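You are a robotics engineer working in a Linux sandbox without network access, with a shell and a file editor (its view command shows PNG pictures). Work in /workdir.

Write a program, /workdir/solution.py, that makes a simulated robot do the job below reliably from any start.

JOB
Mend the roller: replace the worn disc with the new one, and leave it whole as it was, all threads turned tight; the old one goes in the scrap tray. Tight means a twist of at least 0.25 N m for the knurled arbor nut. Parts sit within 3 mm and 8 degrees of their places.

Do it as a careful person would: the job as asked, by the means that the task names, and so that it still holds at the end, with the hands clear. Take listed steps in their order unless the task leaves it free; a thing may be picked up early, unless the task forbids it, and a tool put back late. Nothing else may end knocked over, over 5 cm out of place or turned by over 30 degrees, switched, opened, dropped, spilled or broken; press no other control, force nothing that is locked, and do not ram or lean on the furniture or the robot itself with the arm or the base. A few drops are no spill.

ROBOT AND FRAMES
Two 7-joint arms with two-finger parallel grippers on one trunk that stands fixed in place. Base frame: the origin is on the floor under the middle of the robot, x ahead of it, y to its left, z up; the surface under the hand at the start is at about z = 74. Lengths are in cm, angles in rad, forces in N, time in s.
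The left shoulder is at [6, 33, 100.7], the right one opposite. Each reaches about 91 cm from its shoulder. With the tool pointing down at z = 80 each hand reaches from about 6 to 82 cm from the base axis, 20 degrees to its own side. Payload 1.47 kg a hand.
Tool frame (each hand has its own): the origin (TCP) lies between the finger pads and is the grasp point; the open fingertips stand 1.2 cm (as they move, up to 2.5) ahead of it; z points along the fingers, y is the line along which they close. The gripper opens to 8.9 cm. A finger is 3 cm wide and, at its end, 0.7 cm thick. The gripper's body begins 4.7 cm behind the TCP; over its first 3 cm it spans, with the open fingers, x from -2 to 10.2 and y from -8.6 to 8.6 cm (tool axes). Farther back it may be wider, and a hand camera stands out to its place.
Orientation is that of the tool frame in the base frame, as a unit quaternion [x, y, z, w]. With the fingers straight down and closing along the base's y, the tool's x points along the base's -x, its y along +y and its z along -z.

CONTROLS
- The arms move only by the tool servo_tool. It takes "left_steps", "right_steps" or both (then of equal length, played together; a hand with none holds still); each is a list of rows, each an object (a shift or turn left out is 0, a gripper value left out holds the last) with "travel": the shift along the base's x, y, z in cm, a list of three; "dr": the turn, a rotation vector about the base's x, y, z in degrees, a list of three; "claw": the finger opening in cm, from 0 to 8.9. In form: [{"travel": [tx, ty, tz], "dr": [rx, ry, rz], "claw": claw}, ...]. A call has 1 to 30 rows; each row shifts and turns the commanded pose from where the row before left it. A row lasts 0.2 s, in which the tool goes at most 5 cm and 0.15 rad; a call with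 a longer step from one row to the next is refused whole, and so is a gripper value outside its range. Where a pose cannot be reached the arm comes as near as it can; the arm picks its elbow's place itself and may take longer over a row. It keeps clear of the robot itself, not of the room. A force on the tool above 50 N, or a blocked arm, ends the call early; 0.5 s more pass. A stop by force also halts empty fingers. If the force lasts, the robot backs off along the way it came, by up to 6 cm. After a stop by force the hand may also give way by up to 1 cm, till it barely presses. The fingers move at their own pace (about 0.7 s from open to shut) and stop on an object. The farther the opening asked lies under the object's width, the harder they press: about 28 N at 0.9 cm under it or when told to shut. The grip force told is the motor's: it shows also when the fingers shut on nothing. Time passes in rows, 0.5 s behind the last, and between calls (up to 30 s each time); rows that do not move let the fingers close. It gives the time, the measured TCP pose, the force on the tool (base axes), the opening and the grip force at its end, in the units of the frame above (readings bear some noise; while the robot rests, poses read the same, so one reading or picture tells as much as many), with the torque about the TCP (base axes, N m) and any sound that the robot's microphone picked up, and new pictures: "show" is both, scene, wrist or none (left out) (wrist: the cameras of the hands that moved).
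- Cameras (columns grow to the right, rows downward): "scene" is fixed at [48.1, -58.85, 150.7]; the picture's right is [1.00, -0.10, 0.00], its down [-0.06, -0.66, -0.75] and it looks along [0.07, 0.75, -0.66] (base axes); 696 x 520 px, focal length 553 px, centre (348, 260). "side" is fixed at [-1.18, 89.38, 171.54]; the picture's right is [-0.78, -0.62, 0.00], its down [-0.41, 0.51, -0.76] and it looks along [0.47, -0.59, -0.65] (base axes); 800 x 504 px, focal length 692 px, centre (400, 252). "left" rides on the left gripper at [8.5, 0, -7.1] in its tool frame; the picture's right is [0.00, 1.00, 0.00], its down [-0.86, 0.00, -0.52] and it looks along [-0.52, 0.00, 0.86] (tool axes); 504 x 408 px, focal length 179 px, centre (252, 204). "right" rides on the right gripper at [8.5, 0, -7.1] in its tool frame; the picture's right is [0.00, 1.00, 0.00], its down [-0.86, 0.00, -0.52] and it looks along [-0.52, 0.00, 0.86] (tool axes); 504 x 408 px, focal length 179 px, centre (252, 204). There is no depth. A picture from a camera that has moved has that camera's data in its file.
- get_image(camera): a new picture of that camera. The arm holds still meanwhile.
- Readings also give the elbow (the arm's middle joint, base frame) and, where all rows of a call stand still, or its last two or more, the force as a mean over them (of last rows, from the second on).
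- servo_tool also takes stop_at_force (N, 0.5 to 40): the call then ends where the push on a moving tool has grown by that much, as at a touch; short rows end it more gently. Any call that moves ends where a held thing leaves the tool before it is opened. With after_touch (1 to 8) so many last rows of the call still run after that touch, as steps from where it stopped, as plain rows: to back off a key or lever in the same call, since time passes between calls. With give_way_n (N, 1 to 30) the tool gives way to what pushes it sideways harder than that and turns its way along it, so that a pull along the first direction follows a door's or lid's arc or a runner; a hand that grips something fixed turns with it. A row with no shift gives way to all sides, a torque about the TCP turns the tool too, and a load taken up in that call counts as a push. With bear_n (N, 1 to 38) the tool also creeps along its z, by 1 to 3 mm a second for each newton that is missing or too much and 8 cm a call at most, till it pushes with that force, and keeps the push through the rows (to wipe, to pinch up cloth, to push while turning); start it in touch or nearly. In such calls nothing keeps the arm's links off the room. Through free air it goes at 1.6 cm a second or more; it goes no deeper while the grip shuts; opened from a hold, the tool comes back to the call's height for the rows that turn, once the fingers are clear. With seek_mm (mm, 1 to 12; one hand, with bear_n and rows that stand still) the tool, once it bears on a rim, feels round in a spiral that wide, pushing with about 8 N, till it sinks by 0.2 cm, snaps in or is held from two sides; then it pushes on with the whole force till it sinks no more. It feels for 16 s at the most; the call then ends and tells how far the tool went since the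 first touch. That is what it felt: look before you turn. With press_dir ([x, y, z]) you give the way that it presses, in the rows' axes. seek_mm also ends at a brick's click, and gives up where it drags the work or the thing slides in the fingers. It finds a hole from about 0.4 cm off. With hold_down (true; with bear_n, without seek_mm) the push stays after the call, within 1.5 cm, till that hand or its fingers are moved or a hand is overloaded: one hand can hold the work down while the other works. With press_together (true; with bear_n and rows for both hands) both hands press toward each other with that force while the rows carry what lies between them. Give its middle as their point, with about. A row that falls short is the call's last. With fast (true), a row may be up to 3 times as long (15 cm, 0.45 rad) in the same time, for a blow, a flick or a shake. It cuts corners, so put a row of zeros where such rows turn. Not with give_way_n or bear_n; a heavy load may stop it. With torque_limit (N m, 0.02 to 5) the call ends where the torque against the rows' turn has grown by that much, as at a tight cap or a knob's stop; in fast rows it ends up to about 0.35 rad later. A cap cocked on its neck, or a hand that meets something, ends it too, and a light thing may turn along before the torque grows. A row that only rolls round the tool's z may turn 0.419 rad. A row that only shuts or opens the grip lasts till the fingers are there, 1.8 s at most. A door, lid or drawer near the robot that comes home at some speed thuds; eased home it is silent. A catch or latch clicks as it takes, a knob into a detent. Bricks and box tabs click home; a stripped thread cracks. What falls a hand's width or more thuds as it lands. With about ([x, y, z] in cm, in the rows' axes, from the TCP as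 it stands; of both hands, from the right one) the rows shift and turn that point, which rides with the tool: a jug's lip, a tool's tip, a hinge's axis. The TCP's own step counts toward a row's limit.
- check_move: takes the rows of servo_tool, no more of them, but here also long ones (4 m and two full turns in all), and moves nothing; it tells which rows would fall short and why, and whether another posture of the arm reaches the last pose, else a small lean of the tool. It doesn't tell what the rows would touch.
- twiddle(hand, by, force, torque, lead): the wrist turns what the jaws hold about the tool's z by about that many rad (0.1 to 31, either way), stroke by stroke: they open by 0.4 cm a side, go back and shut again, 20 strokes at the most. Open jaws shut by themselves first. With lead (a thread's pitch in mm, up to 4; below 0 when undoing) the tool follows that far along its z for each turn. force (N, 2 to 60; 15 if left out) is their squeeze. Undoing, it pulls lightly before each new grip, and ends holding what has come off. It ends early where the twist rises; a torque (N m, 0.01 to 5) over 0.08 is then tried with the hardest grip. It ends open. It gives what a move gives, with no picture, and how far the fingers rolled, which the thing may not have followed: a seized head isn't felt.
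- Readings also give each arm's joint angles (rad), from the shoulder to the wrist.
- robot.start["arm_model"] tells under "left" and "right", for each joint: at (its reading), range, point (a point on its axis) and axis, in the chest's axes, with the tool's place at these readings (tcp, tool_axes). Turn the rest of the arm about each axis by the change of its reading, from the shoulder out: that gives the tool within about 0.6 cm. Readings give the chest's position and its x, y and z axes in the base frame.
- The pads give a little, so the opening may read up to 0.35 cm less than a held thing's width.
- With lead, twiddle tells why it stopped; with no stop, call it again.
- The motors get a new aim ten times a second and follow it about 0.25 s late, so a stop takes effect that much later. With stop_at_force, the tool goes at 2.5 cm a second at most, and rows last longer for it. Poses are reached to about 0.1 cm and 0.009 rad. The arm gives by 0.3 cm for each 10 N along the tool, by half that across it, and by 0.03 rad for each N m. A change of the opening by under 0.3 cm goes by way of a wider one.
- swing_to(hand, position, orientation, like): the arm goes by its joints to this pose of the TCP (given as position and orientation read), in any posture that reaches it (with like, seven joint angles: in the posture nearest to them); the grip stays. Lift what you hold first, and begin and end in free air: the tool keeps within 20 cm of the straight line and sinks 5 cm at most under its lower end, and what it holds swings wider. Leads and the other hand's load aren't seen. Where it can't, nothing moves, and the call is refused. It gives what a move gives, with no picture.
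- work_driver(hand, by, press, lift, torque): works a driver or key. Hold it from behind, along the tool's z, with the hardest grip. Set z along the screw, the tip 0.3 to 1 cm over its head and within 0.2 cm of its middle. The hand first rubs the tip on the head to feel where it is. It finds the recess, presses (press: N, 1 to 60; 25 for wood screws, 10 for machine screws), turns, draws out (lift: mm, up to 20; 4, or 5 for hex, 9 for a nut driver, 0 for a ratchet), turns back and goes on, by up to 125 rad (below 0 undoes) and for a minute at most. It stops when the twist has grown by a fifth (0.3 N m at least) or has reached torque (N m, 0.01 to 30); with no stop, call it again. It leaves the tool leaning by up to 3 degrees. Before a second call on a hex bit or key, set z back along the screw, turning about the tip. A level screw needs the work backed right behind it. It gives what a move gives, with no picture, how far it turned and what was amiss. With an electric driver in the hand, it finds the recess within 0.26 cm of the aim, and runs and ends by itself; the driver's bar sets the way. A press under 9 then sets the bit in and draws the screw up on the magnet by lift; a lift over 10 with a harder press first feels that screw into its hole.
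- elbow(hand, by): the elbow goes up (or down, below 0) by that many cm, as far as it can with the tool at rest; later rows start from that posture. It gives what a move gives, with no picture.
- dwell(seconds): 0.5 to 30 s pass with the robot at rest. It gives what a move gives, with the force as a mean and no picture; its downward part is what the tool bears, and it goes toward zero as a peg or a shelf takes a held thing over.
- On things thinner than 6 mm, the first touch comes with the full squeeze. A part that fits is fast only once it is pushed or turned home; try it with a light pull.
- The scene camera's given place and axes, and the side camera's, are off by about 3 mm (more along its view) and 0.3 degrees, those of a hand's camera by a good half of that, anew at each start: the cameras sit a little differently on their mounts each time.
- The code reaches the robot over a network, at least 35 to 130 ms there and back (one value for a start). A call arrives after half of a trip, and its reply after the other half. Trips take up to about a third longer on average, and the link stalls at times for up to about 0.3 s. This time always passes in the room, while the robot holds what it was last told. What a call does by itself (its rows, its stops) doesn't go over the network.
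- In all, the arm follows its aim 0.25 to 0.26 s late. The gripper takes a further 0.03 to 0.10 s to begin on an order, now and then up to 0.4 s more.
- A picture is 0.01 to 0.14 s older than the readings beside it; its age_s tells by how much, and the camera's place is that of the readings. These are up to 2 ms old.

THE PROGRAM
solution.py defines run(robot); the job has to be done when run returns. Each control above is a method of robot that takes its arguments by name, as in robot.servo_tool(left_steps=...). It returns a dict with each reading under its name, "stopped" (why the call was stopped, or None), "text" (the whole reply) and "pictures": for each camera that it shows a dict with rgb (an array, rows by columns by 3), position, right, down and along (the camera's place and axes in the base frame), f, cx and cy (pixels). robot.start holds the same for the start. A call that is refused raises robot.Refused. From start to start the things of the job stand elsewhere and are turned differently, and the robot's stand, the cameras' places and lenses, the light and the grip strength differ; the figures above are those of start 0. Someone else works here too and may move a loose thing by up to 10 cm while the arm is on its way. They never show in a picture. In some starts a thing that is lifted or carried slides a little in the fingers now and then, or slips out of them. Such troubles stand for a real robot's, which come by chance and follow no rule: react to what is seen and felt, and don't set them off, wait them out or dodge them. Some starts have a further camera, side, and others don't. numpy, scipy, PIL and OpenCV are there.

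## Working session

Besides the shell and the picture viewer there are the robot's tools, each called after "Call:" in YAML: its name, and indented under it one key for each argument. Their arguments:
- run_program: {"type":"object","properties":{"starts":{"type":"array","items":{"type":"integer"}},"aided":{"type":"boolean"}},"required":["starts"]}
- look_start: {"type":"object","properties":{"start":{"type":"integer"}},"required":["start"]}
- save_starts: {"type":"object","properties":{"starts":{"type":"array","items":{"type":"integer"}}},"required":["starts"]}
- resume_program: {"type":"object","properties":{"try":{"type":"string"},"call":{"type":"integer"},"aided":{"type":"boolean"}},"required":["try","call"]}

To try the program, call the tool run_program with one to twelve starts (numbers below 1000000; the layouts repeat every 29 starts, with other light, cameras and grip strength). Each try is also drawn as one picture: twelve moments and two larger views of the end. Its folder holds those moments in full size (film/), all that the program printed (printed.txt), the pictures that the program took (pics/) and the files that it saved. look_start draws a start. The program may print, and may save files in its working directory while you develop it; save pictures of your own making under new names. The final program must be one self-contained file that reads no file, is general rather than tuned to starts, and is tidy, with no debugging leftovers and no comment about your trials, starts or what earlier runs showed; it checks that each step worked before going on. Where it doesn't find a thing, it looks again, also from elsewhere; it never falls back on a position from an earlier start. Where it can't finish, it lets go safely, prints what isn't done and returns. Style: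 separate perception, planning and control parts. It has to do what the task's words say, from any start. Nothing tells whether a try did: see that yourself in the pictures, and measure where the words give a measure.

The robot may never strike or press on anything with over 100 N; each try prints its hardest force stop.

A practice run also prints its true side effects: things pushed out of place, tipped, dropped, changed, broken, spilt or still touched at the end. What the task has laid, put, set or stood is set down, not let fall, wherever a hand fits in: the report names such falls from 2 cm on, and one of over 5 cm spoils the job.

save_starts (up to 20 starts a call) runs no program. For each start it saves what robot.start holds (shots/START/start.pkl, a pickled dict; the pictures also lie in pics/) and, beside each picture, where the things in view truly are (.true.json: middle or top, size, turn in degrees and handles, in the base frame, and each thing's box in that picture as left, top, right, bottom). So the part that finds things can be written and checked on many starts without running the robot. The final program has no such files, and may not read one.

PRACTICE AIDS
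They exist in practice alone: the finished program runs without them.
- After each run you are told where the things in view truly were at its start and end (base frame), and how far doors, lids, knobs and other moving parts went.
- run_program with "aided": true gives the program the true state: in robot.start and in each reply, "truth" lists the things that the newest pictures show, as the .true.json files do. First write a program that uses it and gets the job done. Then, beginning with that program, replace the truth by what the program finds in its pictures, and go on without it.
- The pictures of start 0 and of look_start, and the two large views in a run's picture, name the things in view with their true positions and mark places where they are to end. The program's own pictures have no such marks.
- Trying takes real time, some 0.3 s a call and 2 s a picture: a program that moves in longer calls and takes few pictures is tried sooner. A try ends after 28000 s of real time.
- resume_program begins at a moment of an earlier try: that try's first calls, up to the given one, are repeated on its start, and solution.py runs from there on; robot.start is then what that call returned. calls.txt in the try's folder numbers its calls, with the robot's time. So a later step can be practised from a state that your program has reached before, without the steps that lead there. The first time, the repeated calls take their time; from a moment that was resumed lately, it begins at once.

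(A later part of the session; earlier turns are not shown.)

```bash
cd /workdir; cat src/e_job.py
```

```text
# --------------------------------------------------------------------------------- the job

TIGHT = 0.5             # N m, twice what is asked
SURE = 1.5              # the support at which a close sighting needs no second opinion
FEELER_GAP = 2.8        # the fingertips pass the hexagon and land on a part's face


class Job:
    def __init__(self, robot):
        self.rig = Rig(robot)
        self.arms = {side: Arm(self.rig, side) for side in SHOULDERS}
        self.layout = self.worker = None
        self.attempt = 0
        self.undone = ["the worn disc is not in the tray", "the new disc is not fitted"]

    def run(self):
        views = self.persist(self.survey)
        self.persist(self.measure_arbor, views)
        spare, = self.layout.parts
        self.undone.append("the roller is not whole and tight")
        waiting, worn = self.take_apart()
        self.persist(self.scrap, worn)
        self.undone.pop(0)
        spare.seat = worn.seat
        worn.seat = None
        self.persist(self.put_on, spare)
        self.undone.pop(0)
        for part in reversed(waiting):
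            self.persist(self.put_on, part)
        self.undone.pop(0)

    def persist(self, step, *arguments):
        """Runs a step, which goes on from wherever things are, again after each mishap."""
        for self.attempt in range(10):
            try:
                return step(*arguments)
            except Mishap as mishap:
                print(f"Trying again: {mishap}.")
        raise Failure(f"the step '{step.__name__.replace('_', ' ')}' failed again and again")

    def leave(self):
        """Sets down what a hand still holds and takes both hands clear."""
        for arm in self.arms.values():
            if arm.load:
                self.persist(self.unload, arm)
        for arm in self.arms.values():
            self.persist(self.rest, arm)

    # Moving about

    def rise(self, arm):
        if self.layout and arm.pose.p[2] < self.layout.travel_height - 0.3:
            arm.move(within_reach(arm.side, arm.pose.at_height(self.layout.travel_height)))

    def rest(self, arm):
        if length(arm.pose.p - rest_pose(arm.side).p) > 2.0:
            self.rise(arm)
            arm.move(rest_pose(arm.side))

    def make_way(self, arm):
        for other in self.arms.values():
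            if other is not arm:
                self.rest(other)

    def travel(self, arm, goal, opening=None):
        """Up, across over whatever stands in the way, and gently down to the goal."""
        self.make_way(arm)
        if arm.is_slanted and not arm.load:
            arm.back_out([arm.pose])    # a slant leaves the arm near the ends of its joints
        course = self.layout.low_course(arm.side, arm.course(goal), arm.hull(opening))
        if course[0].p[2] > arm.pose.p[2] + 0.3:
            arm.move(course[0])
        arm.move_along(course[1:], opening)
        if goal.p[2] < course[-1].p[2] - 0.1:
            arm.lower_to(within_reach(arm.side, goal))

    def hover_over(self, arm, hand, opening=None):
        self.travel(arm, hand.at_height(max(self.layout.bench + HOVER, hand.p[2] + 2.5)), opening)

    def go_to_arbor(self, z, opening):
        """Brings the empty working hand onto the arbor's axis, at this height."""
        arm, goal = self.worker, self.layout.arbor_hand(z)
        if length(arm.pose.p[:2] - goal.p[:2]) > 0.5:
            self.travel(arm, goal.at_height(self.layout.travel_height), opening)
        if z > arm.pose.p[2]:
            arm.rise(z - arm.pose.p[2])
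        if abs(wrap(goal.turn - arm.pose.turn)) > 0.1:
            arm.move(goal.at_height(arm.pose.p[2]))
        if abs(arm.gap - opening) > 0.3:
            arm.set_fingers(opening)
        if length(arm.pose.p - goal.p) > 0.2:
            arm.lower_to(goal)

    # Finding things

    def survey(self):
        """Finds the roller, the new disc and the tray, with more views if need be; returns the views."""
        pictures = self.rig.robot.start["pictures"]
        views = self.rig.fixed_views(pictures) + [arm.view(pictures[side]) for side, arm in self.arms.items()]
        grid, vantages = BenchMap(BENCH_Z), survey_poses()
        while True:
            roller, tray = find_roller(grid, views), find_tray(grid, views)
            spare = None if roller is None else find_spare(grid, views, roller)
            if spare is not None and tray is not None:
                break
            side, pose = next(vantages, (None, None))
            if side is None:
                raise Failure("the roller, the new disc and the tray are not all to be seen")
            for arm in self.arms.values():
                self.rest(arm)
            self.arms[side].move(pose)
            views += [self.arms[side].look()] + self.rig.fixed_views()
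        spare = Part(DISC, Pose.level([*spare, BENCH_Z + DISC.height]), ON_BENCH)
        self.layout = Layout(np.array([*roller, BENCH_Z + ARBOR_HEIGHT]), tray, [spare])
        self.layout.map_bench(views)
        self.worker = self.arms[self.layout.nearest_side(roller)]
        return views

    def measure_arbor(self, views):
        """Feels the nut's height, then views the nut from all round to learn its place and the camera's."""
        arm, layout = self.worker, self.layout
        self.travel(arm, layout.arbor_hand(layout.travel_height, (0.0, 1.4, -1.4)[self.attempt % 3]), OPEN)
        seen = find_part(arm.look(), NUT, Pose.level(layout.arbor), 4.5, height_sd=0.6)
        if seen is None:
            raise Mishap("the nut is not to be seen")
        layout.arbor = seen.pose.p
        top = self.feel_top(layout.arbor[2] + 0.5, 2.0)
        if top is None:
            raise Mishap("the nut is not to be felt")
        layout.arbor = np.append(layout.arbor[:2], top)
        self.go_to_arbor(top + 3.0, OPEN)
        around = []
        for pose in layout.calibration_poses(self.attempt):
            arm.move(pose)
            around.append(arm.look())
        found = calibrate(around, layout.arbor)
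        if found is None:
            raise Mishap("the views of the nut do not agree")
        arm.eye, layout.arbor = found
        layout.note_axis(Pose.level(layout.arbor))
        layout.map_bench(views + around)

    def feel_top(self, expected, beyond):
        """The height of the uppermost face on the arbor, by touch; None if it is lower than `beyond` allows."""
        arm, reach = self.worker, finger_reach(FEELER_GAP)
        start = max(expected + reach + 0.8, min(arm.pose.p[2], self.layout.travel_height))
        if length(arm.pose.p[:2] - self.layout.arbor[:2]) > 0.5:
            start = self.layout.travel_height
        self.go_to_arbor(start, FEELER_GAP)
        if not arm.feel_down(self.layout.arbor_hand(expected + reach), beyond):
            return None
        top = arm.pose.p[2] - reach
        arm.rise(0.6)
        return top

    def sight(self, view, part, reach):
        """Looks for a part that lies flat on the bench or in the tray, and notes its pose; tells whether it is seen."""
        layout = self.layout
        for floor in (layout.bench, layout.tray.p[2]):
            plane = Pose.level([*part.place, floor + part.kind.height])
            seen = find_part(view, part.kind, plane, reach, allowed=layout.grid.test(layout.unclaimed(part)))
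            if seen and (floor > layout.bench) == layout.over_tray(seen.pose.p[:2]):
                part.pose, part.where = seen.pose, ON_BENCH
                return True
        return False

    def search(self, part):
        """Finds a lost part again, on the arbor by touch or elsewhere by sight."""
        if not (self.felt_on_arbor(part) or self.seen_fallen(part)):
            raise Failure(f"the {part.kind.name} is nowhere to be seen")

    def seen_fallen(self, part):
        """Looks round from above, and closely at what may be the part; the longer it takes, the less must show."""
        inspected, best = [], Sighting(part.pose, -np.inf)
        for count, (side, vantage) in enumerate(self.layout.vantages(part)):
            with suppress(Mishap):
                leads = self.look_round(self.arms[side], vantage, part)
                while leads and best.support < SURE and len(inspected) < 3 + 2 * count:
                    xy = leads.pop(0)
                    if all(length(xy - other) > 2.0 for other in inspected):
                        inspected.append(xy)
                        best = max([best] + self.inspect(part, xy), key=lambda seen: seen.support)
                        if best.support > 0.0:
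                            leads.insert(0, part.kind.middle(best.pose)[:2])
            if best.support > max(SURE - 0.4 * count, 0.6):
                break
        if best.support > 0.0:
            self.layout.note_fallen(part, best.pose)
        return best.support > 0.0

    def look_round(self, arm, vantage, part):
        layout = self.layout
        self.travel(arm, vantage, OPEN)
        possible = layout.unclaimed(part) & (layout.open_map > 0.5)
        return layout.leads(part, spot_fallen(layout.grid, arm.look(), part.kind, possible, layout.nooks))

    def inspect(self, part, xy):
        """Sightings of the part in close views of this place from three sides; its fall may have shifted the tray."""
        layout, views = self.layout, []
        arm = self.arms[layout.side_for(xy)]
        for pose in layout.close_poses(arm.side, xy, part.kind):
            self.travel(arm, pose, OPEN)
            views.append(arm.look())
        layout.tray = find_tray(layout.grid, views + self.rig.fixed_views()) or layout.tray
        allowed = layout.grid.test(layout.unclaimed(part))
        found = find_fallen(views, part.kind, np.append(xy, layout.bench), 3.0, allowed)
        return [Sighting(seen.pose, layout.credence(part, seen)) for seen in found
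                if allowed(part.kind.middle(seen.pose)[None, :2]).all()]

    def felt_on_arbor(self, part):
        self.rise(self.worker)
        top = None if part.seat is None else self.feel_top(part.seat, 0.55)
        if top is not None:
            part.pose, part.where = Pose.level([*self.layout.arbor[:2], top]), ON_ARBOR
        return top is not None

    # Taking apart

    def take_apart(self):
        """Clears the arbor down to the worn disc; returns the parts that wait on the bench, and that disc."""
        waiting, top = [], self.layout.arbor[2]
        for kind in (NUT, FLANGE, DISC, SPACER, DISC):
            part = Part(kind, Pose.level([*self.layout.arbor[:2], top]), ON_ARBOR, seat=top)
            self.layout.parts.append(part)
            if kind is DISC and self.persist(self.is_worn, part):
                part.kind = WORN
                return waiting, part
            self.persist(self.set_aside, part)
            waiting.append(part)
            top -= kind.height
        raise Failure("no worn disc is within reach of the fingers")

    def is_worn(self, part):
        self.go_to_arbor(part.seat + 4.5, part.kind.opening)
        return has_red_hub(self.worker.look(), part.pose)

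    def set_aside(self, part):
        self.lay_out(part)
        if part.where == ON_ARBOR:
            self.take_off(part)
            self.lay_out(part)

    def grip_on_arbor(self, part):
        height = grip_height(part.kind, part.pose.p[2])
        self.go_to_arbor(height, part.kind.opening)
        self.worker.settle(self.layout.arbor_hand(height))
        self.worker.take_upright(part)

    def take_off(self, part):
        """Draws the uppermost part off the arbor, and learns from it how the arbor stands."""
        arm, layout, kind = self.worker, self.layout, part.kind
        if kind is NUT:
            self.unscrew(part)
        else:
            self.grip_on_arbor(part)
        gripped, nominal = arm.pose, arm.grip
        if not arm.slide(layout.arbor[2] + 0.4 + kind.height - (gripped @ nominal).p[2]):
            arm.slide(gripped.p[2] - arm.pose.p[2])
            arm.release(LOST)
            raise Mishap(f"the {kind.name} sticks on the arbor")
        view = arm.look()
        firm = find_part(view, kind, view.tool @ nominal, 0.6, coloured=False)
        if firm and length(firm.pose.p - (view.tool @ nominal).p) < 0.2:
            arm.grip = view.tool.inverse() @ firm.pose
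        held = find_held(view, kind, arm.grip)
        if held is None:
            return
        if kind.hexagonal and part.is_seated and (view.tool @ held).tilt < 0.05:
            layout.hexagon_turns.append((gripped @ held).turn)
            if length(held.p - nominal.p) < 0.2:
                layout.note_axis(gripped @ held)
        arm.grip = held

    def unscrew(self, nut):
        """Turns the nut out till a light pull lifts it; ends holding it."""
        arm = self.worker
        for _ in range(5):
            thread_left = nut.seat + THREAD_START - nut.pose.p[2]
            if thread_left < 0.2:
                self.grip_on_arbor(nut)
                if arm.approach(arm.pose.shifted(0.6 * UP), step=0.1, guard=8.0):
                    return
                arm.release(ON_ARBOR)
            self.go_to_arbor(grip_height(NUT, nut.pose.p[2] + 0.1), NUT.opening)
            grip = arm.pose.inverse() @ nut.pose
            arm.twiddle(max(thread_left, 0.0) + 0.25, torque=1.5)
            if arm.gap < 2 * NUT.radius + 0.3:
                nut.pose = arm.pose @ grip
                arm.take_upright(nut)
                return
            self.feel_nut(nut)
        raise Failure("the nut does not come off")

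    def feel_nut(self, nut):
        tips = self.worker.pose.p[2] - finger_reach(2 * NUT.radius)
        top = self.feel_top(tips + NUT.grip_depth, 1.3)
        if top is None:
            nut.where = LOST
            raise Mishap("the nut is not on the stud")
        nut.pose = nut.pose.at_height(top)

    # On the bench

    def lay_out(self, part):
        """Goes on till a part that is off the arbor lies upright on the bench, with room to take it."""
        for _ in range(15):
            if part.where == LOST:
                self.search(part)
            elif part.where == ASKEW:
                self.regrasp(part)
            elif part.where == IN_HAND:
                self.unload(next(arm for arm in self.arms.values() if arm.load is part))
            else:
                return
        raise Mishap(f"the {part.kind.name} does not come to lie upright")

    def regrasp(self, part):
        """Takes up a part that lies askew or in a tight place so that it can be righted, or else nudges it."""
        layout = self.layout
        arms = sorted(self.arms.values(), key=lambda arm: arm.side != layout.side_for(part.place))
        for planner, arm in product((layout.regrasps, layout.nudges), arms):
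            self.make_way(arm)
            plan = arm.first_feasible(planner(arm.side, part, self.attempt)[:30])
            if plan:
                try:
                    self.hover_over(arm, plan.path[0], plan.opening)
                finally:
                    part.where = LOST
                arm.follow(plan.path)
                if plan.grip:
                    arm.take(part, plan.grip)
                arm.approach(arm.pose.shifted(-3.5 * arm.pose.R[:, 2]), guard=10.0)
                return
        part.where = LOST
        part.missed.append(part.place)
        raise Mishap(f"no hand gets at the {part.kind.name}")

    def pick(self, arm, part):
        """Takes a part from the bench, and looks at it again at each stage of the way down."""
        kind = part.kind
        _, plan = self.layout.upright_grasp(arm.side, part, self.attempt)
        hand, = plan.path
        self.hover_over(arm, hand, plan.opening)
        for above, tolerance in ((kind.grip_depth + 1.0, 2.0), (0.0, 0.8), (None, 0.5)):
            expected, view, part.where = part.pose.p, arm.look(), LOST
            if not (self.sight(view, part, 2.5) or self.sight(view, part, 13.0)):
                raise Mishap(f"the {kind.name} is not where it was")
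            if length(part.pose.p - expected) > tolerance:
                raise Mishap(f"the {kind.name} has been moved")
            hand = Pose(hand.R, np.append(part.place, grip_height(kind, part.pose.p[2])))
            if above is not None:
                part.where = LOST
                arm.lower_to(hand.shifted(above * UP))
        arm.settle(hand)
        arm.take_upright(part)
        view = arm.look()
        seen = find_part(view, kind, Pose.level(part.pose.p), 1.0, coloured=False)
        if seen:
            arm.grip = view.tool.inverse() @ seen.pose

    def put_down(self, arm, spot):
        """Sets the held part on a level floor, and lets go only once that bears it."""
        part, layout = arm.load, self.layout
        plans = layout.set_downs(arm.side, part, arm.grip, spot)
        touch, = (arm.first_feasible(plans[:8]) or plans[0]).path
        leeway = 2.5 if isinstance(arm.grip, Wedge) else 0.9
        self.hover_over(arm, touch)
        if not arm.feel_down(touch, leeway):
            raise Mishap(f"nothing bears the {part.kind.name}")
        if arm.pose.p[2] > touch.p[2] + leeway:
            layout.blocked.append(spot[:2])
            raise Mishap(f"something is in the way under the {part.kind.name}")
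        arm.release(LOST)
        if part.pose.tilt < 0.1 and (part.kind.reversible or not arm.is_slanted):
            part.pose, part.where = Pose.level([*part.place, spot[2] + part.kind.height], part.pose.turn), ON_BENCH
        arm.rise(part.kind.grip_depth + 0.7)

    def unload(self, arm, taker=None):
        """Sets the held part down nearby, where the arm that is to take it next reaches it too."""
        sides = (arm.side, (taker or self.worker).side)
        self.put_down(arm, self.layout.free_spot(sides, arm.load, arm.pose.p[:2]))

    def fetch(self, arm, part):
        """Brings a loose part into this hand, by way of the other hand and the bench if need be."""
        other, = [other for other in self.arms.values() if other is not arm]
        if part.where == ON_BENCH and not self.layout.reaches(arm.side, part.place):
            if not self.layout.reaches(other.side, part.place):
                part.where = LOST
                raise Mishap(f"the {part.kind.name} lies out of reach")
            self.pick(other, part)
        if other.load is part:
            self.unload(other, arm)
        if arm.load is not part:
            self.pick(arm, part)

    def look_at_tray(self, arm):
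        view = replace(arm.look(), load_radius=arm.load.kind.extent + 0.4 if arm.load else 0.0)
        grid = self.layout.grid
        tray = find_tray(grid, [view]) or find_tray(grid, [view] + self.rig.fixed_views())
        if tray is None:
            raise Mishap("the tray is not to be seen")
        self.layout.tray = tray
        return view

    def scrap(self, worn):
        layout = self.layout
        if worn.where == LOST:
            self.search(worn)
        if worn.where == ASKEW and layout.in_tray(worn):
            return
        self.lay_out(worn)
        if worn.where == ON_ARBOR:
            self.take_off(worn)
        arm = self.worker
        if layout.tray_spot(arm.side) is None:
            arm = self.arms[layout.nearest_side(layout.tray.p)]
        self.fetch(arm, worn)
        for height in (HOVER + 7.0, HOVER):
            over, = layout.set_downs(arm.side, worn, arm.grip, layout.tray.p)[0].path
            self.travel(arm, over.at_height(layout.bench + height))
            self.look_at_tray(arm)
        spot = layout.tray_spot(arm.side)
        if spot is None:
            raise Mishap("the tray is out of this hand's reach")
        self.put_down(arm, spot)
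        arm.move(within_reach(arm.side, arm.pose.at_height(layout.bench + HOVER + 3.0)), OPEN)
        if not self.sight(self.look_at_tray(arm), worn, 4.0):
            self.search(worn)
        if not layout.in_tray(worn):
            raise Mishap("the worn disc is not seen in the tray")

    # Putting together

    def put_on(self, part):
        """Fits a part; one that is found on the arbor after a mishap is drawn off and fitted anew."""
        self.lay_out(part)
        if part.where == ON_ARBOR:
            self.take_off(part)
        else:
            self.fetch(self.worker, part)
        self.thread_on(part)
        if not part.is_seated:
            raise Mishap(f"the {part.kind.name} is not down on its seat")
        if part.kind is NUT:
            self.tighten(part)

    def thread_on(self, part):
        """Leads the held part over the stud and down the arbor, lets go, and feels how high it stands."""
        arm, layout, kind = self.worker, self.layout, part.kind
        rest = part.seat + (0.0 if kind.hexagonal else THREAD_START)
        over_stud = layout.arbor[2] + kind.height + 0.5
        self.travel(arm, layout.threading_hand(kind, arm.grip, over_stud + 2.0, 0.0))
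        for twist, shift in ((0.0, 0.0), (0.0, 0.0), (0.035, 0.0), (-0.035, 0.0), (0.0, 0.15), (0.0, -0.15)):
            self.check_grip(arm)
            if self.enter(part, rest, twist, shift):
                break
            arm.slide(over_stud - arm.load_pose.p[2])
        else:
            raise Mishap(f"the {kind.name} does not go onto the arbor")
        arm.approach(arm.pose.shifted((rest - 0.5 - arm.load_pose.p[2]) * UP), step=0.1, guard=6.0)
        arm.release(LOST)
        top = self.feel_top(max(part.pose.p[2], rest), max(part.pose.p[2] - rest, 0.0) + 0.55)
        if top is None:
            raise Mishap(f"the {kind.name} is not felt on the arbor")
        part.pose, part.where = Pose.level([*layout.arbor[:2], top]), ON_ARBOR

    @staticmethod
    def check_grip(arm):
        held = find_held(arm.look(), arm.load.kind, arm.grip)
        if held is None or (arm.pose @ held).tilt > 0.2 or held.p[2] > finger_reach(arm.gap) - 0.3:
            raise Mishap(f"the {arm.load.kind.name} does not sit well in the fingers")
        arm.grip = held

    def enter(self, part, rest, twist, shift):
        """Lowers the held part onto the arbor to just over the height `rest`; tells whether it got there."""
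        arm, layout, kind = self.worker, self.layout, part.kind
        mouth = layout.arbor[2] + kind.height - (STUD_LENGTH if kind.hexagonal else 0.0)

        def hand(top):
            return layout.threading_hand(kind, arm.grip, top, twist) @ Pose.level([shift, 0.0, 0.0])

        if not arm.approach(hand(mouth + 1.0), step=0.3, guard=4.0):
            return False
        if not arm.approach(hand(mouth + 0.2), step=0.1, guard=4.0):
            return False
        if arm.slide(max(mouth - 1.2, rest + 0.2) - arm.load_pose.p[2], step=0.08):
            arm.slide(min(rest + 0.4 - arm.load_pose.p[2], 0.0))
        return arm.load_pose.p[2] < rest + 0.55

    def tighten(self, nut):
        arm = self.worker
        for _ in range(4):
            self.go_to_arbor(grip_height(NUT, nut.pose.p[2] + 0.25), NUT.opening)
            tight = arm.twiddle(nut.seat - 0.35 - nut.pose.p[2], torque=TIGHT)
            self.feel_nut(nut)
            if tight and nut.pose.p[2] < nut.seat + 0.15:
                return
            if tight:
                self.take_off(nut)
                raise Mishap("the nut bound before it was down")
        raise Failure("the nut does not get tight")


def run(robot):
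    job = Job(robot)
    try:
        job.run()
    except Failure as failure:
        print(f"Stopped: {failure}. Not done: {'; '.join(job.undone)}.")
    try:
        job.leave()
    except Failure as failure:
        print(f"The hands could not be cleared: {failure}.")
    if not job.undone:
        print("The roller is mended and tight, and the worn disc is in the tray.")
```

```bash
cd /workdir; cat src/d_control.py
```

```text
# --------------------------------------------------------------------------------- control

def rows_along(poses, step, eased=False):
    """Rows that lead through the poses, none longer than `step` or turning too far."""
    places, turns = np.array([pose.p for pose in poses]), Rotation.from_matrix([pose.R for pose in poses])
    efforts = np.maximum(length(np.diff(places, axis=0)) / step, (turns[1:] * turns[:-1].inv()).magnitude() / 0.14)
    marks = np.append(0.0, np.cumsum(efforts + 1e-6))
    shares = np.linspace(0.0, 1.0, int(np.ceil(max(marks[-1], 1.0) * (1.5 if eased else 1.0))) + 1)
    times = marks[-1] * (shares * shares * (3 - 2 * shares) if eased else shares)
    places = np.column_stack([np.interp(times, marks, column) for column in places.T])
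    return rows_between([Pose(*pair) for pair in zip(Slerp(marks, turns)(times).as_matrix(), places)])


def rows_between(poses):
    return [{"travel": (after.p - before.p).tolist(), "dr": np.degrees(spin_vector(after.R @ before.R.T)).tolist()}
            for before, after in zip(poses, poses[1:])]


class Rig:
    """The robot, its newest readings and its fixed cameras."""

    def __init__(self, robot):
        self.robot, self.readings = robot, robot.start
        self.balances = {camera: bench_colour(picture) for camera, picture in robot.start["pictures"].items()}

    def call(self, control, **arguments):
        try:
            return getattr(self.robot, control)(**arguments)
        except self.robot.Refused as refusal:
            raise Mishap(f"{control} was refused: {refusal}") from None

    def do(self, control, **arguments):
        """Runs a control that gives readings; returns why it was stopped, if it was."""
        self.readings = self.call(control, **arguments)
        return self.readings["stopped"] or ""

    def picture(self, camera):
        return self.call("get_image", camera=camera)["pictures"][camera]

    def fixed_views(self, pictures=None):
        cameras = [camera for camera in self.balances if camera not in SHOULDERS]
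        pictures = pictures or {camera: self.picture(camera) for camera in cameras}
        return [View(pictures[camera], camera_pose(pictures[camera]), self.balances[camera]) for camera in cameras]


class Arm:
    """One arm with its hand, its camera and the part that it holds."""

    def __init__(self, rig, side):
        self.rig, self.side = rig, side
        start = rig.robot.start
        model = start["arm_model"][side]
        self.wrist_sense = -np.sign(np.dot(model["axis"][-1], model["tool_axes"][2]))
        self.eye = self.pose.inverse() @ camera_pose(start["pictures"][side])
        self.first_posture = [*self.reading("joint angles")[:-1], 0.0]
        self.load = self.grip = None

    def reading(self, name):
        return np.array(self.rig.readings[f"{self.side}_{name}"], float)

    @property
    def pose(self):
        return Pose(Rotation.from_quat(self.reading("orientation")).as_matrix(), self.reading("position"))

    @property
    def gap(self):
        return float(self.reading("finger_gap"))

    @property
    def is_slanted(self):
        return self.pose.tilt < np.pi - 0.25

    @property
    def load_pose(self):
        return self.pose @ self.grip

    def hull(self, opening):
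        """Points on the hand and its load, in the tool frame, for a move during which it goes to this opening."""
        parts = [hand_hull(round(self.gap, 1)), hand_hull(opening or round(self.gap, 1))]
        return np.vstack(parts + [load_hull(self.load.kind, self.grip)] if self.load else parts)

    def view(self, picture):
        return View(picture, self.pose @ self.eye, self.rig.balances[self.side], self.pose, self.gap)

    def look(self):
        self.check_load(self.rig.do("dwell", seconds=0.5))
        return self.view(self.rig.picture(self.side))

    def check_load(self, stopped=""):
        if self.load and ("left the tool" in stopped or self.gap < grip_width(self.load.kind, self.grip) - 0.7):
            name = self.load.kind.name
            self.release(LOST)
            raise Mishap(f"the {name} slipped out of the fingers")

    # Moves

    def play(self, rows, **options):
        """Runs the rows; tells whether they ran to their end."""
        for first in range(0, len(rows), 30):
            stopped = self.rig.do("servo_tool", **{f"{self.side}_steps": rows[first:first + 30]}, **options)
            self.check_load(stopped)
            if stopped:
                return False
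        return True

    def course(self, goal):
        """Poses from the measured one to the goal, rolling the way that keeps the wrist in its range."""
        start = self.pose
        wrist = self.wrist_sense * self.reading("joint angles")[-1]
        swing = wrap(bearing(self.side, goal.p) - bearing(self.side, start.p))
        roll = wrap(wrist + goal.turn - start.turn - swing) - wrist + swing
        lean = spin_vector(spin(-roll * UP) @ goal.R @ start.R.T)
        return [Pose(spin(share * roll * UP) @ spin(share * lean) @ start.R, start.p + share * (goal.p - start.p))
                for share in np.linspace(0.0, 1.0, 15)]

    def can_follow(self, plan):
        """Whether the robot says that the plan's path, entered from above, is in reach from this posture."""
        poses = self.course(within_reach(self.side, plan.path[0].shifted(5.0 * UP)))[::2] + plan.path
        verdict = self.rig.call("check_move", **{f"{self.side}_steps": rows_between(poses)})
        return "every row is in reach" in verdict["text"]

    def first_feasible(self, plans):
        """The first plan that the arm can follow, if need be from a fresh posture; or None."""
        plan = next(filter(self.can_follow, plans), None)
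        if plans and plan is None:
            self.back_out([self.pose])
            plan = next(filter(self.can_follow, plans), None)
        return plan

    def move_along(self, poses, opening=None):
        """A move through free air."""
        poses = [self.pose, *poses]
        rows = rows_along(poses, 3.0 if self.load else 4.5, eased=True)
        if opening is not None:
            rows[0]["claw"] = float(opening)
        if not self.play(rows) or self.pose.distance(poses[-1]) > 2.0:
            self.back_out(poses)
            raise Mishap(f"the {self.side} hand did not get to where it was sent")

    def move(self, goal, opening=None):
        self.move_along(self.course(goal)[1:], opening)

    def back_out(self, poses):
        """Goes back along the poses of a move, upward, and by the joints to rest in a posture like the first one."""
        reached, rest = np.argmin([self.pose.distance(pose) for pose in poses]), rest_pose(self.side)
        above = [poses[0].shifted(5.0 * UP), within_reach(self.side, poses[0].at_height(rest.p[2]))]
        self.play(rows_along([self.pose, *poses[reached::-1], *above], 3.0, eased=True))
        with suppress(Mishap):
            self.rig.do("swing_to", hand=self.side, position=rest.p.tolist(), like=self.first_posture,
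                        orientation=Rotation.from_matrix(rest.R).as_quat().tolist())
        self.check_load()

    def approach(self, goal, step=0.5, guard=5.0):
        """A slow move that stops at a touch; tells whether it got there."""
        return self.play(rows_along([self.pose, goal], step), stop_at_force=guard)

    def lower_to(self, goal):
        start = self.pose
        if not self.approach(goal) or length(self.pose.p - goal.p) > 0.8:
            self.back_out([start])
            raise Mishap(f"the {self.side} hand met something on its way down")

    def follow(self, path):
        """Slow moves through these poses; a touch on the way raises the rest of the path just clear of it."""
        raised = 0.0
        for pose in path:
            goal = pose.shifted(raised * UP)
            if length(self.pose.p - goal.p) > 3.0:
                self.approach(goal.shifted(unit(self.pose.p - goal.p)), step=0.4, guard=6.0)
            if not self.approach(goal, step=0.15, guard=6.0):
                raised += max(self.pose.p[2] - goal.p[2], 0.0) + 0.1
                self.approach(pose.shifted(raised * UP), step=0.15, guard=6.0)
            if length(self.pose.p - goal.p) > 0.9:
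                raise Mishap(f"the {self.side} hand met something on its way")

    def settle(self, goal):
        for _ in range(2):
            if length((self.pose.p - goal.p)[:2]) > 0.08:
                self.approach(goal, step=0.05)

    def rise(self, by):
        self.approach(self.pose.shifted(by * UP), guard=10.0)

    def feel_down(self, expected, beyond):
        """Lowers the hand past the expected pose till it touches; tells whether it did."""
        if self.pose.p[2] > expected.p[2] + 1.0 and not self.approach(expected.shifted(0.6 * UP), guard=4.0):
            self.rise(0.5)
        return not self.approach(expected.shifted(-beyond * UP), step=0.1, guard=4.0)

    def slide(self, by, step=0.3):
        """Moves a part along the arbor, easing off side loads; tells whether it went all the way."""
        goal, stops = self.pose.p[2] + by, 0
        while np.sign(by) * (goal - self.pose.p[2]) > 0.12 and stops < 3:
            side_load = self.reading("force")[:2]
            ease = np.clip(0.02 * side_load, -0.1, 0.1) * (length(side_load) > 1.5)
            height = self.pose.p[2]
            travel = np.append(ease, np.clip(goal - height, -2.0, 2.0))
            count = int(np.ceil(abs(travel[2]) / step))
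            ended = self.play([{"travel": (travel / count).tolist()}] * count, stop_at_force=8.0)
            stops += not ended or abs(self.pose.p[2] - height) < 0.5 * abs(travel[2])
        return stops < 3

    # The fingers

    def set_fingers(self, opening):
        self.play([{"claw": float(np.clip(opening, 0.0, OPEN))}])

    def take(self, part, grip):
        """Shuts the fingers on the part with their full force, but so that they stop short if it is not there."""
        width = grip_width(part.kind, grip)
        self.set_fingers(width - 1.4)
        if abs(self.gap - width + 0.05) > 0.35:
            self.set_fingers(width + 2.0)
            part.where = LOST
            part.missed.append(part.place)
            raise Mishap(f"the fingers did not close on the {part.kind.name}")
        self.load, self.grip, part.where = part, grip, IN_HAND
        part.missed.clear()

    def take_upright(self, part):
        """Takes a part that stands between the fingers, which centre it as they shut."""
        grip = self.pose.inverse() @ part.pose
        self.take(part, Pose(grip.R, grip.p * [1, 0, 1]))

    def release(self, where):
        part, self.load = self.load, None
        part.pose, part.where = self.load_pose, where
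        self.set_fingers(grip_width(part.kind, self.grip) + 1.4)

    def twiddle(self, rise, torque):
        """Turns the nut up or down its thread by that height, or till it stops; tells if the torque was reached."""
        way, goal = -float(np.sign(rise)), self.pose.p[2] + rise
        for _ in range(4):
            by = way * np.clip(abs(goal - self.pose.p[2]) / PITCH * 2 * np.pi, 4.0, 31.0)
            stopped = self.rig.do("twiddle", hand=self.side, by=float(by), force=20, torque=torque,
                                  lead=way * 10 * PITCH)
            if stopped or way * (self.pose.p[2] - goal) < 0.1:
                break
        return "torque" in stopped
```

```bash
cd /workdir; cat src/c_planning.py
```

```text
# -------------------------------------------------------------------------------- planning

SHOULDERS = {"left": np.array([6.0, 33.0, 100.7]), "right": np.array([6.0, -33.0, 100.7])}
ARM_SPAN, WRIST_OUT, WRIST_UP = 64.75, 7.6, 24.7    # shoulder to wrist; wrist to TCP with the fingers down
CRAMPED = 22.0          # a hand keeps this far from its shoulder and ahead of the trunk
HEADINGS = np.linspace(-2.3, 2.3, 23)               # the wrist's range, as against the shoulder's bearing
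HOVER = 9.0             # the TCP's height over the bench at which a held part clears the tray
OPEN = 8.9
ON_ARBOR, IN_HAND, ON_BENCH, ASKEW, LOST = "on the arbor", "in the hand", "on the bench", "askew", "lost"

# Where on the pads a part's middle may lie: (along the tool's x, short of the fingertips).
PAD_SPOTS = ((0.0, 0.8), (0.0, 0.3), (1.1, 0.8), (-1.1, 0.8), (1.1, 0.3), (-1.1, 0.3), (1.25, 0.15), (-1.25, 0.15))

# A disc's brush is wider than the open fingers, but they wedge on its rim this far short of its middle.
# They hold there only when they come in line with a corner or a flat of the bore.
WEDGE_OFFSET = 2.05
WEDGE_TURNS = np.arange(12) * SIXTH / 2

# How they may do so: (angle from the fingers to the disc's plane, touch along the tool's x, short of the fingertips).
WEDGES = ((0.0, 0.0, 0.0), (0.35, 0.0, 0.0), (0.67, 0.0, 0.0), (0.95, 1.5, 0.0), (1.2, 1.5, 0.0),
          (np.pi / 2, 1.5, 0.9), (1.85, 1.5, 0.7))


def hand_pose(position, heading, slant=0.0):
    """Fingers down with the camera's side toward `heading`; a slant raises that side."""
    return Pose(spin(heading * UP) @ DOWNWARD @ spin([0.0, slant, 0.0]), np.array(position, float))


@cache
def hand_hull(gap):
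    """Points on the fingers, the gripper's body, the camera and the wrist, in the tool frame."""
    half = gap / 2
    boxes = (((-1.5, 1.5), (half, half + 0.7), (0.5, finger_reach(gap))),
             ((-1.5, 1.5), (half, half + 1.7), (-2.5, 0.5)),
             ((-2.0, 2.0), (0.0, half + 4.2), (-7.0, -2.5)),
             ((-2.7, 11.0), (0.0, 2.5), (-12.0, -4.3)),
             ((-7.0, 0.0), (0.0, 3.0), (-13.0, -7.5)),
             ((-4.0, 4.0), (0.0, 6.0), (-18.0, -7.0)),
             ((-7.0, 7.0), (0.0, 7.0), (-33.0, -18.0)))
    points = np.array([point for box in boxes
                       for point in product(*(np.linspace(low, high, int((high - low) / 3) + 2) for low, high in box))])
    return np.vstack([points, points * [1, -1, 1]])


def forearm_hull(side, hand):
    """Points under the forearm, which rises from the wrist toward the elbow."""
    wrist = hand.apply(-WRIST_UP * UP)
    along = unit(SHOULDERS[side] + 25.0 * UP - wrist)
    return np.vstack([wrist + distance * along + circle(5.0, 6, -4.0) for distance in (8.0, 16.0, 24.0)])


def bearing(side, position):
    """The direction from the shoulder; as a heading, it leaves the wrist in the middle of its range."""
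    return np.arctan2(position[1] - SHOULDERS[side][1], position[0] - SHOULDERS[side][0])


def reach_left(side, xy, z):
    """How much farther out than this a hand with its fingers down could go at that height."""
    rise = z + WRIST_UP - SHOULDERS[side][2]
    return np.sqrt(ARM_SPAN ** 2 - rise ** 2) + WRIST_OUT - length(xy[..., :2] - SHOULDERS[side][:2])


def overreach(side, hand):
    """How much too far out a hand of any attitude is."""
    upright = hand.apply(-WRIST_UP * UP) - WRIST_UP * UP
    needed = WRIST_OUT * (1 + hand.R[2, 2]) + 3.0 * length(hand.R[:2, 2])
    return max(needed - reach_left(side, upright, upright[2]), 0.0)


def within_reach(side, hand):
    """The pose, shifted toward the shoulder or away from it as far as the arm needs."""
    outward = max(CRAMPED - length((hand.p - SHOULDERS[side])[:2]), 0.0) - overreach(side, hand)
    return hand.shifted(outward * toward(bearing(side, hand.p)) + [max(CRAMPED - hand.p[0], 0.0), 0.0, 0.0])


def rest_pose(side):
    position = [30.0, np.sign(SHOULDERS[side][1]) * 38.0, BENCH_Z + 38.0]
    return hand_pose(position, bearing(side, position))


def survey_poses():
    """Poses high over the bench from which the hands' cameras look across it."""
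    for x, y in ((42.0, 12.0), (52.0, 35.0)):
        for side in SHOULDERS:
            position = [x, np.sign(SHOULDERS[side][1]) * y, BENCH_Z + 38.0]
            for offset in (2.2, -2.2):
                yield side, hand_pose(position, bearing(side, position) + offset)


def arch(heights):
    """The lowest line without dips that passes over these evenly spaced heights."""
    places = np.arange(len(heights))
    return np.max([np.interp(places, pair, heights[list(pair)], left=0.0, right=0.0)
                   for pair in combinations(places, 2)], axis=0)


# A grip is the pose of a held part in the tool frame.

class Wedge(Pose):
    """A grip across a disc's brush, with the disc's x axis pointing away from the fingers."""


def grip_height(kind, top):
    """The TCP's height for gripping an upright part whose top face is at `top`."""
    return top - kind.grip_depth + finger_reach(2 * kind.radius)


def grip_width(kind, grip):
    return OPEN - 0.15 if isinstance(grip, Wedge) else 2 * kind.radius


def wedge(way, angle, x, short):
    """One of the WEDGES, for a disc that stands out to the side `way` of the tool's x with its hub turned away."""
    attitude = spin([0.0, way * (angle - np.pi / 2), 0.0]) @ spin((1 - way) * np.pi / 2 * UP)
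    touch = np.array([way * x, 0.0, finger_reach(OPEN) - short])
    return Wedge(attitude, touch + attitude @ [WEDGE_OFFSET, 0.0, HUB_HEIGHT + BRUSH_THICKNESS / 2])


def load_hull(kind, grip):
    """Points on a held part, in the tool frame; a wedged disc may sag till it is in line with the fingers."""
    return np.vstack([pose.apply(kind.corners) for pose in [grip] + [wedge(1, *WEDGES[0])] * isinstance(grip, Wedge)])


@cache
def grips(kind):
    """Ways to hold a part: across its rim at any angle, and a disc also across its brush."""
    hull, tips = hand_hull(2 * kind.radius), finger_reach(2 * kind.radius)
    centred = Pose.level(kind.steps[0][1] / 2 * UP)
    across = [Pose(spin([0.0, angle, 0.0]) @ DOWNWARD, np.array([x, 0.0, tips - depth])) @ centred
              for angle in np.arange(32) * np.pi / 16 for x, depth in PAD_SPOTS]
    if not kind.has_brush:
        return across
    over_brush = [grip for grip in across if grip.inverse().apply(hull)[:, 2].min() > 0.05 - HUB_HEIGHT]
    return over_brush + [wedge(way, *touch) for way in (1, -1) for touch in WEDGES]


def levelling(grip):
    """The slant with which a hand on the bench brings its load nearest to upright.

    A disc that is wedged square to the fingers cannot be turned over, and stays on its back.
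    """
    slant = np.arctan2(grip.R[0, 2], -grip.R[2, 2])
    if isinstance(grip, Wedge):
        return np.clip(slant, -0.85, 0.9) if grip.R[2, 0] > 0.3 else 0.0
    return np.clip(slant, -0.5, 0.9)


def set_down_pose(kind, grip, spot, heading):
    """The hand's pose at which its load touches down on this spot."""
    hand = kind.stood(hand_pose(spot, heading, levelling(grip)).R @ grip.R, spot) @ grip.inverse()
    return hand.shifted(max(spot[2] - hand.apply(hand_hull(grip_width(kind, grip)))[:, 2].min(), 0.0) * UP)


def way_in(hand, grip):
    """The poses by which the open fingers come to this grip; a wedge is pushed home, which centres the disc."""
    if isinstance(grip, Wedge):
        inward = (hand @ grip).R[:, 0]
        return [hand.shifted(2.0 * (max(inward[2], 0.0) * UP - inward)), hand.shifted(0.6 * inward)]
    return [hand.shifted(-2.5 * hand.R[:, 2]), hand]


@dataclass
class Plan:
    """A hand's poses at a part on the bench, with its opening there and the grip, if any, that it gets."""
    path: list
    opening: float
    grip: Pose = None
    cost: float = 0.0


def direct_grasps(kind, pose):
    """Plans to take a part as it lies, which cost the more the less they allow it to be righted."""
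    floor = kind.levels(pose)[0]
    for face in [pose, kind.overturned(pose)][:1 + kind.reversible]:
        steepest = np.arctan2(face.R[2, 1], face.R[2, 0])
        for grip in grips(kind):
            width = grip_width(kind, grip)
            left_over = (hand_pose(np.zeros(3), 0.0, levelling(grip)) @ grip).tilt
            for turn in WEDGE_TURNS if isinstance(grip, Wedge) else steepest + np.arange(16) * np.pi / 8:
                hand = face @ Pose.level(np.zeros(3), turn) @ grip.inverse()
                lean = np.pi - hand.tilt
                if lean < 1.0 and hand.apply(hand_hull(width))[:, 2].min() > floor + 0.1:
                    cost = 3.0 * max(left_over - 0.4, 0.0) + 0.5 * (lean + left_over) + 2.0 * abs(hand.R[2, 1])
                    cost += 0.6 * abs(kind.middle(grip)[0]) - 0.3 * (finger_reach(width) - kind.middle(grip)[2])
                    yield Plan(way_in(hand, grip), min(width + 2.0, OPEN), grip, cost)


@dataclass(eq=False)
class Part:
    kind: Kind
    pose: Pose          # where it was last seen or put
    where: str
    seat: float = None  # the height of its top face in the whole roller
    missed: list = field(default_factory=list)      # places at which the fingers have found nothing

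    @property
    def place(self):
        return self.kind.middle(self.pose)[:2]

    @property
    def is_seated(self):
        return self.pose.p[2] < self.seat + (THREAD_START + 0.4 if self.kind is NUT else 0.25)


@dataclass(frozen=True)
class Block:
    """An upright obstacle: a rectangle round the pose of its top, widened by a radius."""
    top: Pose
    radius: float
    half_sides: tuple = (0.0, 0.0)

    def beside(self, points):
        """How far the points lie outside it, seen from above."""
        outside = np.abs((points[..., :2] - self.top.p[:2]) @ self.top.R[:2, :2]) - self.half_sides
        return length(np.maximum(outside, 0.0)) + np.minimum(outside.max(axis=-1), 0.0) - self.radius

    def room(self, points):
        return np.maximum(self.beside(points), points[:, 2] - self.top.p[2]).min()


@dataclass
class Layout:
    """What is known of the work place, and where the hands may go in it."""
    arbor: np.ndarray           # the stud's end
    tray: Pose
    parts: list
    plate: Pose = None
    grid: BenchMap = None
    open_map: np.ndarray = None
    blocked: list = field(default_factory=list)
    axis_places: list = field(default_factory=list)
    hexagon_turns: list = field(default_factory=list)

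    @property
    def bench(self):
        return self.arbor[2] - ARBOR_HEIGHT

    def map_bench(self, views):
        """Sets the tray and the new disc at the bench's height, and maps the plate and the bare bench."""
        spare, = self.parts
        spare.pose = spare.pose.at_height(self.bench + DISC.height)
        self.tray = self.tray.at_height(self.bench + TRAY_FLOOR)
        self.grid = BenchMap(self.bench)
        self.plate = find_plate(self.grid, views, self.arbor[:2])
        known = [(self.arbor[:2], 10.5), (spare.place, DISC.extent + 2.0), (self.tray.p[:2], 14.0)]
        self.open_map = open_bench(self.grid, views, known)

    def nearest_side(self, xy):
        return max(SHOULDERS, key=lambda side: reach_left(side, xy, self.bench))

    def reaches(self, side, xy):
        uncramped = min(xy[0], length(xy[:2] - SHOULDERS[side][:2])) > CRAMPED
        return uncramped and reach_left(side, xy, self.bench + HOVER) > 0.7

    def side_for(self, xy):
        """The side that works at the arbor if it reaches this place too, else the one that does better."""
        sides = [self.nearest_side(self.arbor), *SHOULDERS]
        return next((side for side in sides if self.reaches(side, xy)), self.nearest_side(xy))

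    def mapped(self, points):
        """How far the points lie inside the bench that is known to be open."""
        return self.grid.value(self.open_map, points[:, :2])

    # The arbor

    @property
    def travel_height(self):
        """The TCP's height at which a held part passes over the stud."""
        heights = self.arbor[2] + np.arange(4.4, 6.05, 0.1)
        reached = reach_left(self.nearest_side(self.arbor), self.arbor, heights) > 0.05
        return heights[reached].max(initial=heights[0])

    def note_axis(self, pose):
        """Takes in the pose that a part had on the arbor."""
        self.axis_places.append(pose.p[:2])
        self.arbor = np.append(np.median(self.axis_places, axis=0), self.arbor[2])

    @property
    def hexagon_turn(self):
        turns = np.array(self.hexagon_turns)
        middle = min(turns, key=lambda turn: np.abs(wrap(turns - turn, SIXTH)).sum())
        return middle + np.median(wrap(turns - middle, SIXTH))

    def arbor_hand(self, z, offset=0.0):
        return hand_pose([*self.arbor[:2], z], bearing(self.nearest_side(self.arbor), self.arbor) + offset)

    def calibration_poses(self, attempt):
        """Poses just over the nut: two beside it, which tell the camera's distance, and four round its axis."""
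        spread = 1.0 - 0.2 * (attempt % 3)
        beside = [self.arbor_hand(self.arbor[2] + 2.2) @ Pose.level([-4.0, y / spread, 0.0]) for y in (4.0, -4.0)]
        return beside + [self.arbor_hand(self.arbor[2] + 1.9, spread * offset) for offset in (-0.8, -2.2, 0.8, 2.2)]

    def threading_hand(self, kind, grip, top, twist):
        """The hand's pose that brings the held part, level and in line with the arbor, to the height `top`."""
        turn = (self.arbor_hand(top) @ grip).turn
        if kind.hexagonal:
            turn += wrap(self.hexagon_turn - turn, SIXTH)
        return Pose.level([*self.arbor[:2], top], turn + twist) @ grip.inverse()

    # Keeping clear

    def blocks(self, but=None):
        """The obstacles on the bench, leaving out the given part."""
        stack = min([part.seat - part.kind.height for part in self.parts if part.seat and part.where != ON_ARBOR],
                    default=self.arbor[2])
        stud, half = Pose.level(self.arbor), TRAY_SIDE / 2
        blocks = [Block(stud, 1.3), Block(stud.at_height(stack), DISC.extent + 0.3),
                  Block(self.plate, 0.2, (PLATE_SIDE / 2, PLATE_SIDE / 2))]
        blocks += [Block(self.tray @ Pose.level(half * toward(turn) + (TRAY_HEIGHT - TRAY_FLOOR) * UP, turn), 0.6,
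                         (0.0, half)) for turn in np.arange(4) * np.pi / 2]
        blocks += [Block(Pose.level([*part.place, part.kind.levels(part.pose)[1]]), part.kind.extent)
                   for part in self.parts if part.where in (ON_BENCH, ASKEW) and part is not but]
        return blocks + [Block(Pose.level([*xy, self.bench + TRAY_HEIGHT]), 3.0) for xy in self.blocked]

    def clear_heights(self, hands, hull, margin):
        """For each of these poses, the least height of the TCP at which the hull keeps this margin."""
        blocks, heights = self.blocks(), []
        for hand in hands:
            points = hand.at_height(0.0).apply(hull)
            tops = np.max([np.where(block.beside(points) < margin, block.top.p[2], self.bench) for block in blocks],
                          axis=0)
            tops[(self.mapped(points) < 0.0) & (points[:, 0] > self.arbor[0])] = self.travel_height
            heights.append((tops + margin - points[:, 2]).max())
        return np.array(heights)

    def low_course(self, side, course, hull):
        """The poses of a course, at the least heights at which the hull passes over everything on the way."""
        ceiling = self.travel_height + max(hull[:, 2].max() - 4.5, 0.0)
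        heights = np.maximum(self.clear_heights(course, hull, 2.5), self.bench + HOVER)
        heights[-1] = max(heights[-1], course[-1].p[2])
        heights = np.minimum(heights, ceiling)
        heights[0] = max(heights[0], course[0].p[2])
        return [within_reach(side, hand.at_height(z)) for hand, z in zip(course, arch(heights))]

    def ranked(self, side, plans, part, attempt=0):
        """(room, plan) for each plan, best first; later attempts favour other headings."""
        blocks, favoured = self.blocks(part), (0.0, 1.3, -1.3, 2.2, -2.2)[attempt % 5]
        rated = []
        for plan in plans:
            first = plan.path[0]
            swept = np.vstack([hand.apply(hand_hull(plan.opening)) for hand in plan.path] + [forearm_hull(side, first)])
            room = min(block.room(swept) for block in blocks)
            mapped = self.mapped(swept[swept[:, 0] > first.p[0] - 3.0]).min()
            offset = wrap(first.turn - bearing(side, first.p))
            strain = 10.0 * max(abs(offset) - HEADINGS[-1] - 0.05, 0.0) + 2.0 * overreach(side, first)
            strain += 2.5 * max(first.R[:, 2] @ toward(bearing(side, first.p)) - 0.3, 0.0)     # a straight wrist flips
            merit = min(room, 3.0) + 4.0 * min(room - 0.5, 0.0) + 0.4 * (min(mapped, 3.0) - abs(offset - favoured))
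            rated.append((merit - strain - plan.cost, room, plan))
        return [entry[1:] for entry in sorted(rated, key=lambda entry: -entry[0])]

    # Taking up and setting down

    def upright_grasp(self, side, part, attempt=0):
        """The room and the plan for taking a part that lies flat, with the fingers straight down."""
        position = [*part.place, grip_height(part.kind, part.pose.p[2])]
        plans = [Plan([hand_pose(position, heading)], 2 * part.kind.radius + 2.0)
                 for heading in bearing(side, position) + HEADINGS]
        return self.ranked(side, plans, part, attempt)[0]

    def regrasps(self, side, part, attempt):
        """Plans, best first, to take a part that lies askew."""
        plans = direct_grasps(part.kind, part.pose)
        return [plan for room, plan in self.ranked(side, plans, part, attempt) if room > -0.2]

    def nudges(self, side, part, attempt):
        """Plans, best first, to push a part toward a freer place with the shut fingers."""
        kind, blocks, plans = part.kind, self.blocks(part), []
        lowest, highest = kind.levels(part.pose)
        middle = np.append(part.place, max(lowest + 0.4, (lowest + highest) / 2 - 1.0) + finger_reach(0.0))
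        for way, aside in product(circle(1.0, 16), (0.0, 1.2, -1.2)):
            line = middle + aside * np.cross(UP, way) + np.linspace(-kind.extent - 3.0, 2.0, 4)[:, None] * way
            goal = middle + (kind.extent + 3.0) * way
            freedom = min(block.beside(goal) for block in blocks) - kind.extent
            if freedom > -3.0 and self.mapped(np.vstack([line, goal])).min() > 1.5:
                plans += [Plan([hand_pose(point, heading) for point in line], 0.0, cost=abs(aside) - min(freedom, 2.0))
                          for heading in bearing(side, middle) + HEADINGS[::2]]
        return [plan for room, plan in self.ranked(side, plans, part, attempt) if room > 0.1]

    def set_downs(self, side, part, grip, spot):
        """Plans, best first, to set a held part down on this spot."""
        plans = [Plan([set_down_pose(part.kind, grip, spot, heading)], min(grip_width(part.kind, grip) + 1.4, OPEN))
                 for heading in bearing(side, spot) + HEADINGS]
        return [plan for _, plan in self.ranked(side, plans, part)]

    def free_spot(self, sides, part, near):
        """A spot on the bench, not far from `near` and with room round it, that all these hands reach."""
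        xy = self.grid.xy
        room = np.min([block.beside(xy) for block in self.blocks(part)], axis=0)
        usable = (room > 6.5) & (length(xy - self.arbor[:2]) > 16.0) & (length(xy - self.tray.p[:2]) > TRAY_SIDE / 2)
        for side in sides:
            usable &= reach_left(side, xy, self.bench + HOVER) > 3.0
            usable &= np.minimum(xy[..., 0], length(xy - SHOULDERS[side][:2])) > CRAMPED + 5.0
        cost = length(xy - near) + 1.5 * np.maximum(13.0 - self.open_map, 0.0) + 1.5 * np.maximum(10.0 - room, 0.0)
        cost += 1.5 * np.maximum(np.abs(xy[..., 0] - self.arbor[0] + 10.0) - 9.0, 0.0)
        cost += 100 * (self.open_map < part.kind.extent + 1.0)
        if not usable.any():
            raise Failure("there is no free place on the bench")
        return np.append(self.grid.best(np.where(usable, -cost, -np.inf))[0], self.bench)

    def tray_spot(self, side):
        """The spot nearest to the tray's middle at which this hand can lay a disc in it, or None."""
        shift = toward(bearing(side, self.tray.p)) * min(reach_left(side, self.tray.p, self.bench + HOVER) - 0.8, 0.0)
        return self.tray.p + shift if np.abs(shift @ self.tray.R).max() < 1.9 else None

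    def over_tray(self, xy):
        return np.abs((xy - self.tray.p[:2]) @ self.tray.R[:2, :2]).max() < TRAY_SIDE / 2 - 0.5

    def in_tray(self, part):
        return self.over_tray(part.place) and part.kind.levels(part.pose)[1] < self.bench + TRAY_HEIGHT

    # Lost parts

    def unclaimed(self, part):
        """The cells on which the part is not to be mistaken for the roller or for another part."""
        alike = [other.place for other in self.parts if other is not part and other.where in (ON_BENCH, ASKEW)
                 and (other.kind is part.kind or part.kind in (NUT, FLANGE))]
        cells = length(self.grid.xy - self.arbor[:2]) > DISC.extent
        return np.all([cells] + [length(self.grid.xy - xy) > max(part.kind.extent, 2.5) for xy in alike], axis=0)

    @property
    def nooks(self):
        """The cells at the plate and the tray, where a part has little bare bench round it."""
        return np.minimum(length(self.grid.xy - self.arbor[:2]), length(self.grid.xy - self.tray.p[:2])) < 11.0

    def vantages(self, part):
        """Poses from which to look for a lost part: over its last place, then ever farther round the roller."""
        stops = [(part.place, 1.5), (part.place, -1.5)]
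        for radius, count in ((17.0, 6), (40.0, 10)):
            ring = self.arbor + circle(radius, count)
            ring = ring[self.mapped(ring) > 5.0, :2]
            stops += [(xy, 0.0) for xy in ring[np.argsort(length(ring - part.place))]]
        sides = [self.side_for(xy) for xy, _ in stops]
        return [(side, hand_pose([*xy, self.travel_height], bearing(side, xy) + offset))
                for side, (xy, offset) in zip(sides, stops)]

    def leads(self, part, sightings):
        """The places that are worth a close look, likeliest first."""
        if not sightings:
            return []
        places = np.array([part.kind.middle(seen.pose)[:2] for seen in sightings])
        merits = np.array([seen.support for seen in sightings]) - 0.02 * length(places - part.place)
        merits -= 0.5 * (self.mapped(places) < 3.0)
        return [places[index] for index in np.argsort(-merits) if merits[index] > -0.6]

    def close_poses(self, side, xy, kind):
        """Three poses, as low as there is room for, from which the hand's camera sees this place."""
        hands = [hand_pose(np.append(xy, 0.0) - 2.5 * toward(heading), heading)
                 for heading in bearing(side, xy) + np.array([1.8, 0.0, -1.8])]
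        heights = np.maximum(self.clear_heights(hands, hand_hull(OPEN), 1.5), self.bench + 2 * kind.extent + 3.5)
        return [hand.at_height(z) for hand, z in zip(hands, heights)]

    def floor_at(self, xy):
        return self.tray.p[2] if self.over_tray(xy) else self.bench

    def rest_height(self, part, pose):
        """The height of what the part would lie on in this pose."""
        place, lowest = part.kind.middle(pose)[:2], part.kind.levels(pose)[0]
        tops = [block.top.p[2] for block in self.blocks(part) if block.beside(place) < 0.0]
        return max([self.floor_at(place)] + [top for top in tops if top < lowest + 0.7])

    def credence(self, part, seen):
        """A close sighting's support, less where the part would not rest or the fingers have found nothing."""
        afloat = abs(part.kind.levels(seen.pose)[0] - self.rest_height(part, seen.pose)) > 0.7
        misses = sum(length(part.kind.middle(seen.pose)[:2] - xy) < 2.0 for xy in part.missed)
        return seen.support - 0.6 * afloat - 0.3 * misses

    def note_fallen(self, part, pose):
        """Takes in the pose in which a lost part is seen, and whether it can be picked up as it lies."""
        kind = part.kind
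        if kind.reversible and pose.tilt > np.pi / 2:
            pose = kind.overturned(pose)
        place, lowest, rest = kind.middle(pose)[:2], kind.levels(pose)[0], self.rest_height(part, pose)
        lean = np.cross(pose.R[:, 2], np.sign(pose.R[2, 2]) * UP)
        attitude = spin(lean * (length(lean) < 0.07)) @ pose.R
        part.pose = kind.stood(attitude, np.append(place, rest if lowest < rest + 0.7 else lowest))
        side = self.side_for(place)
        flat = part.pose.tilt < 0.01 and kind.levels(part.pose)[0] < self.floor_at(place) + 0.1
        handy = flat and self.reaches(side, place) and self.upright_grasp(side, part)[0] > 0.6
        part.where = ON_BENCH if handy else ASKEW
```

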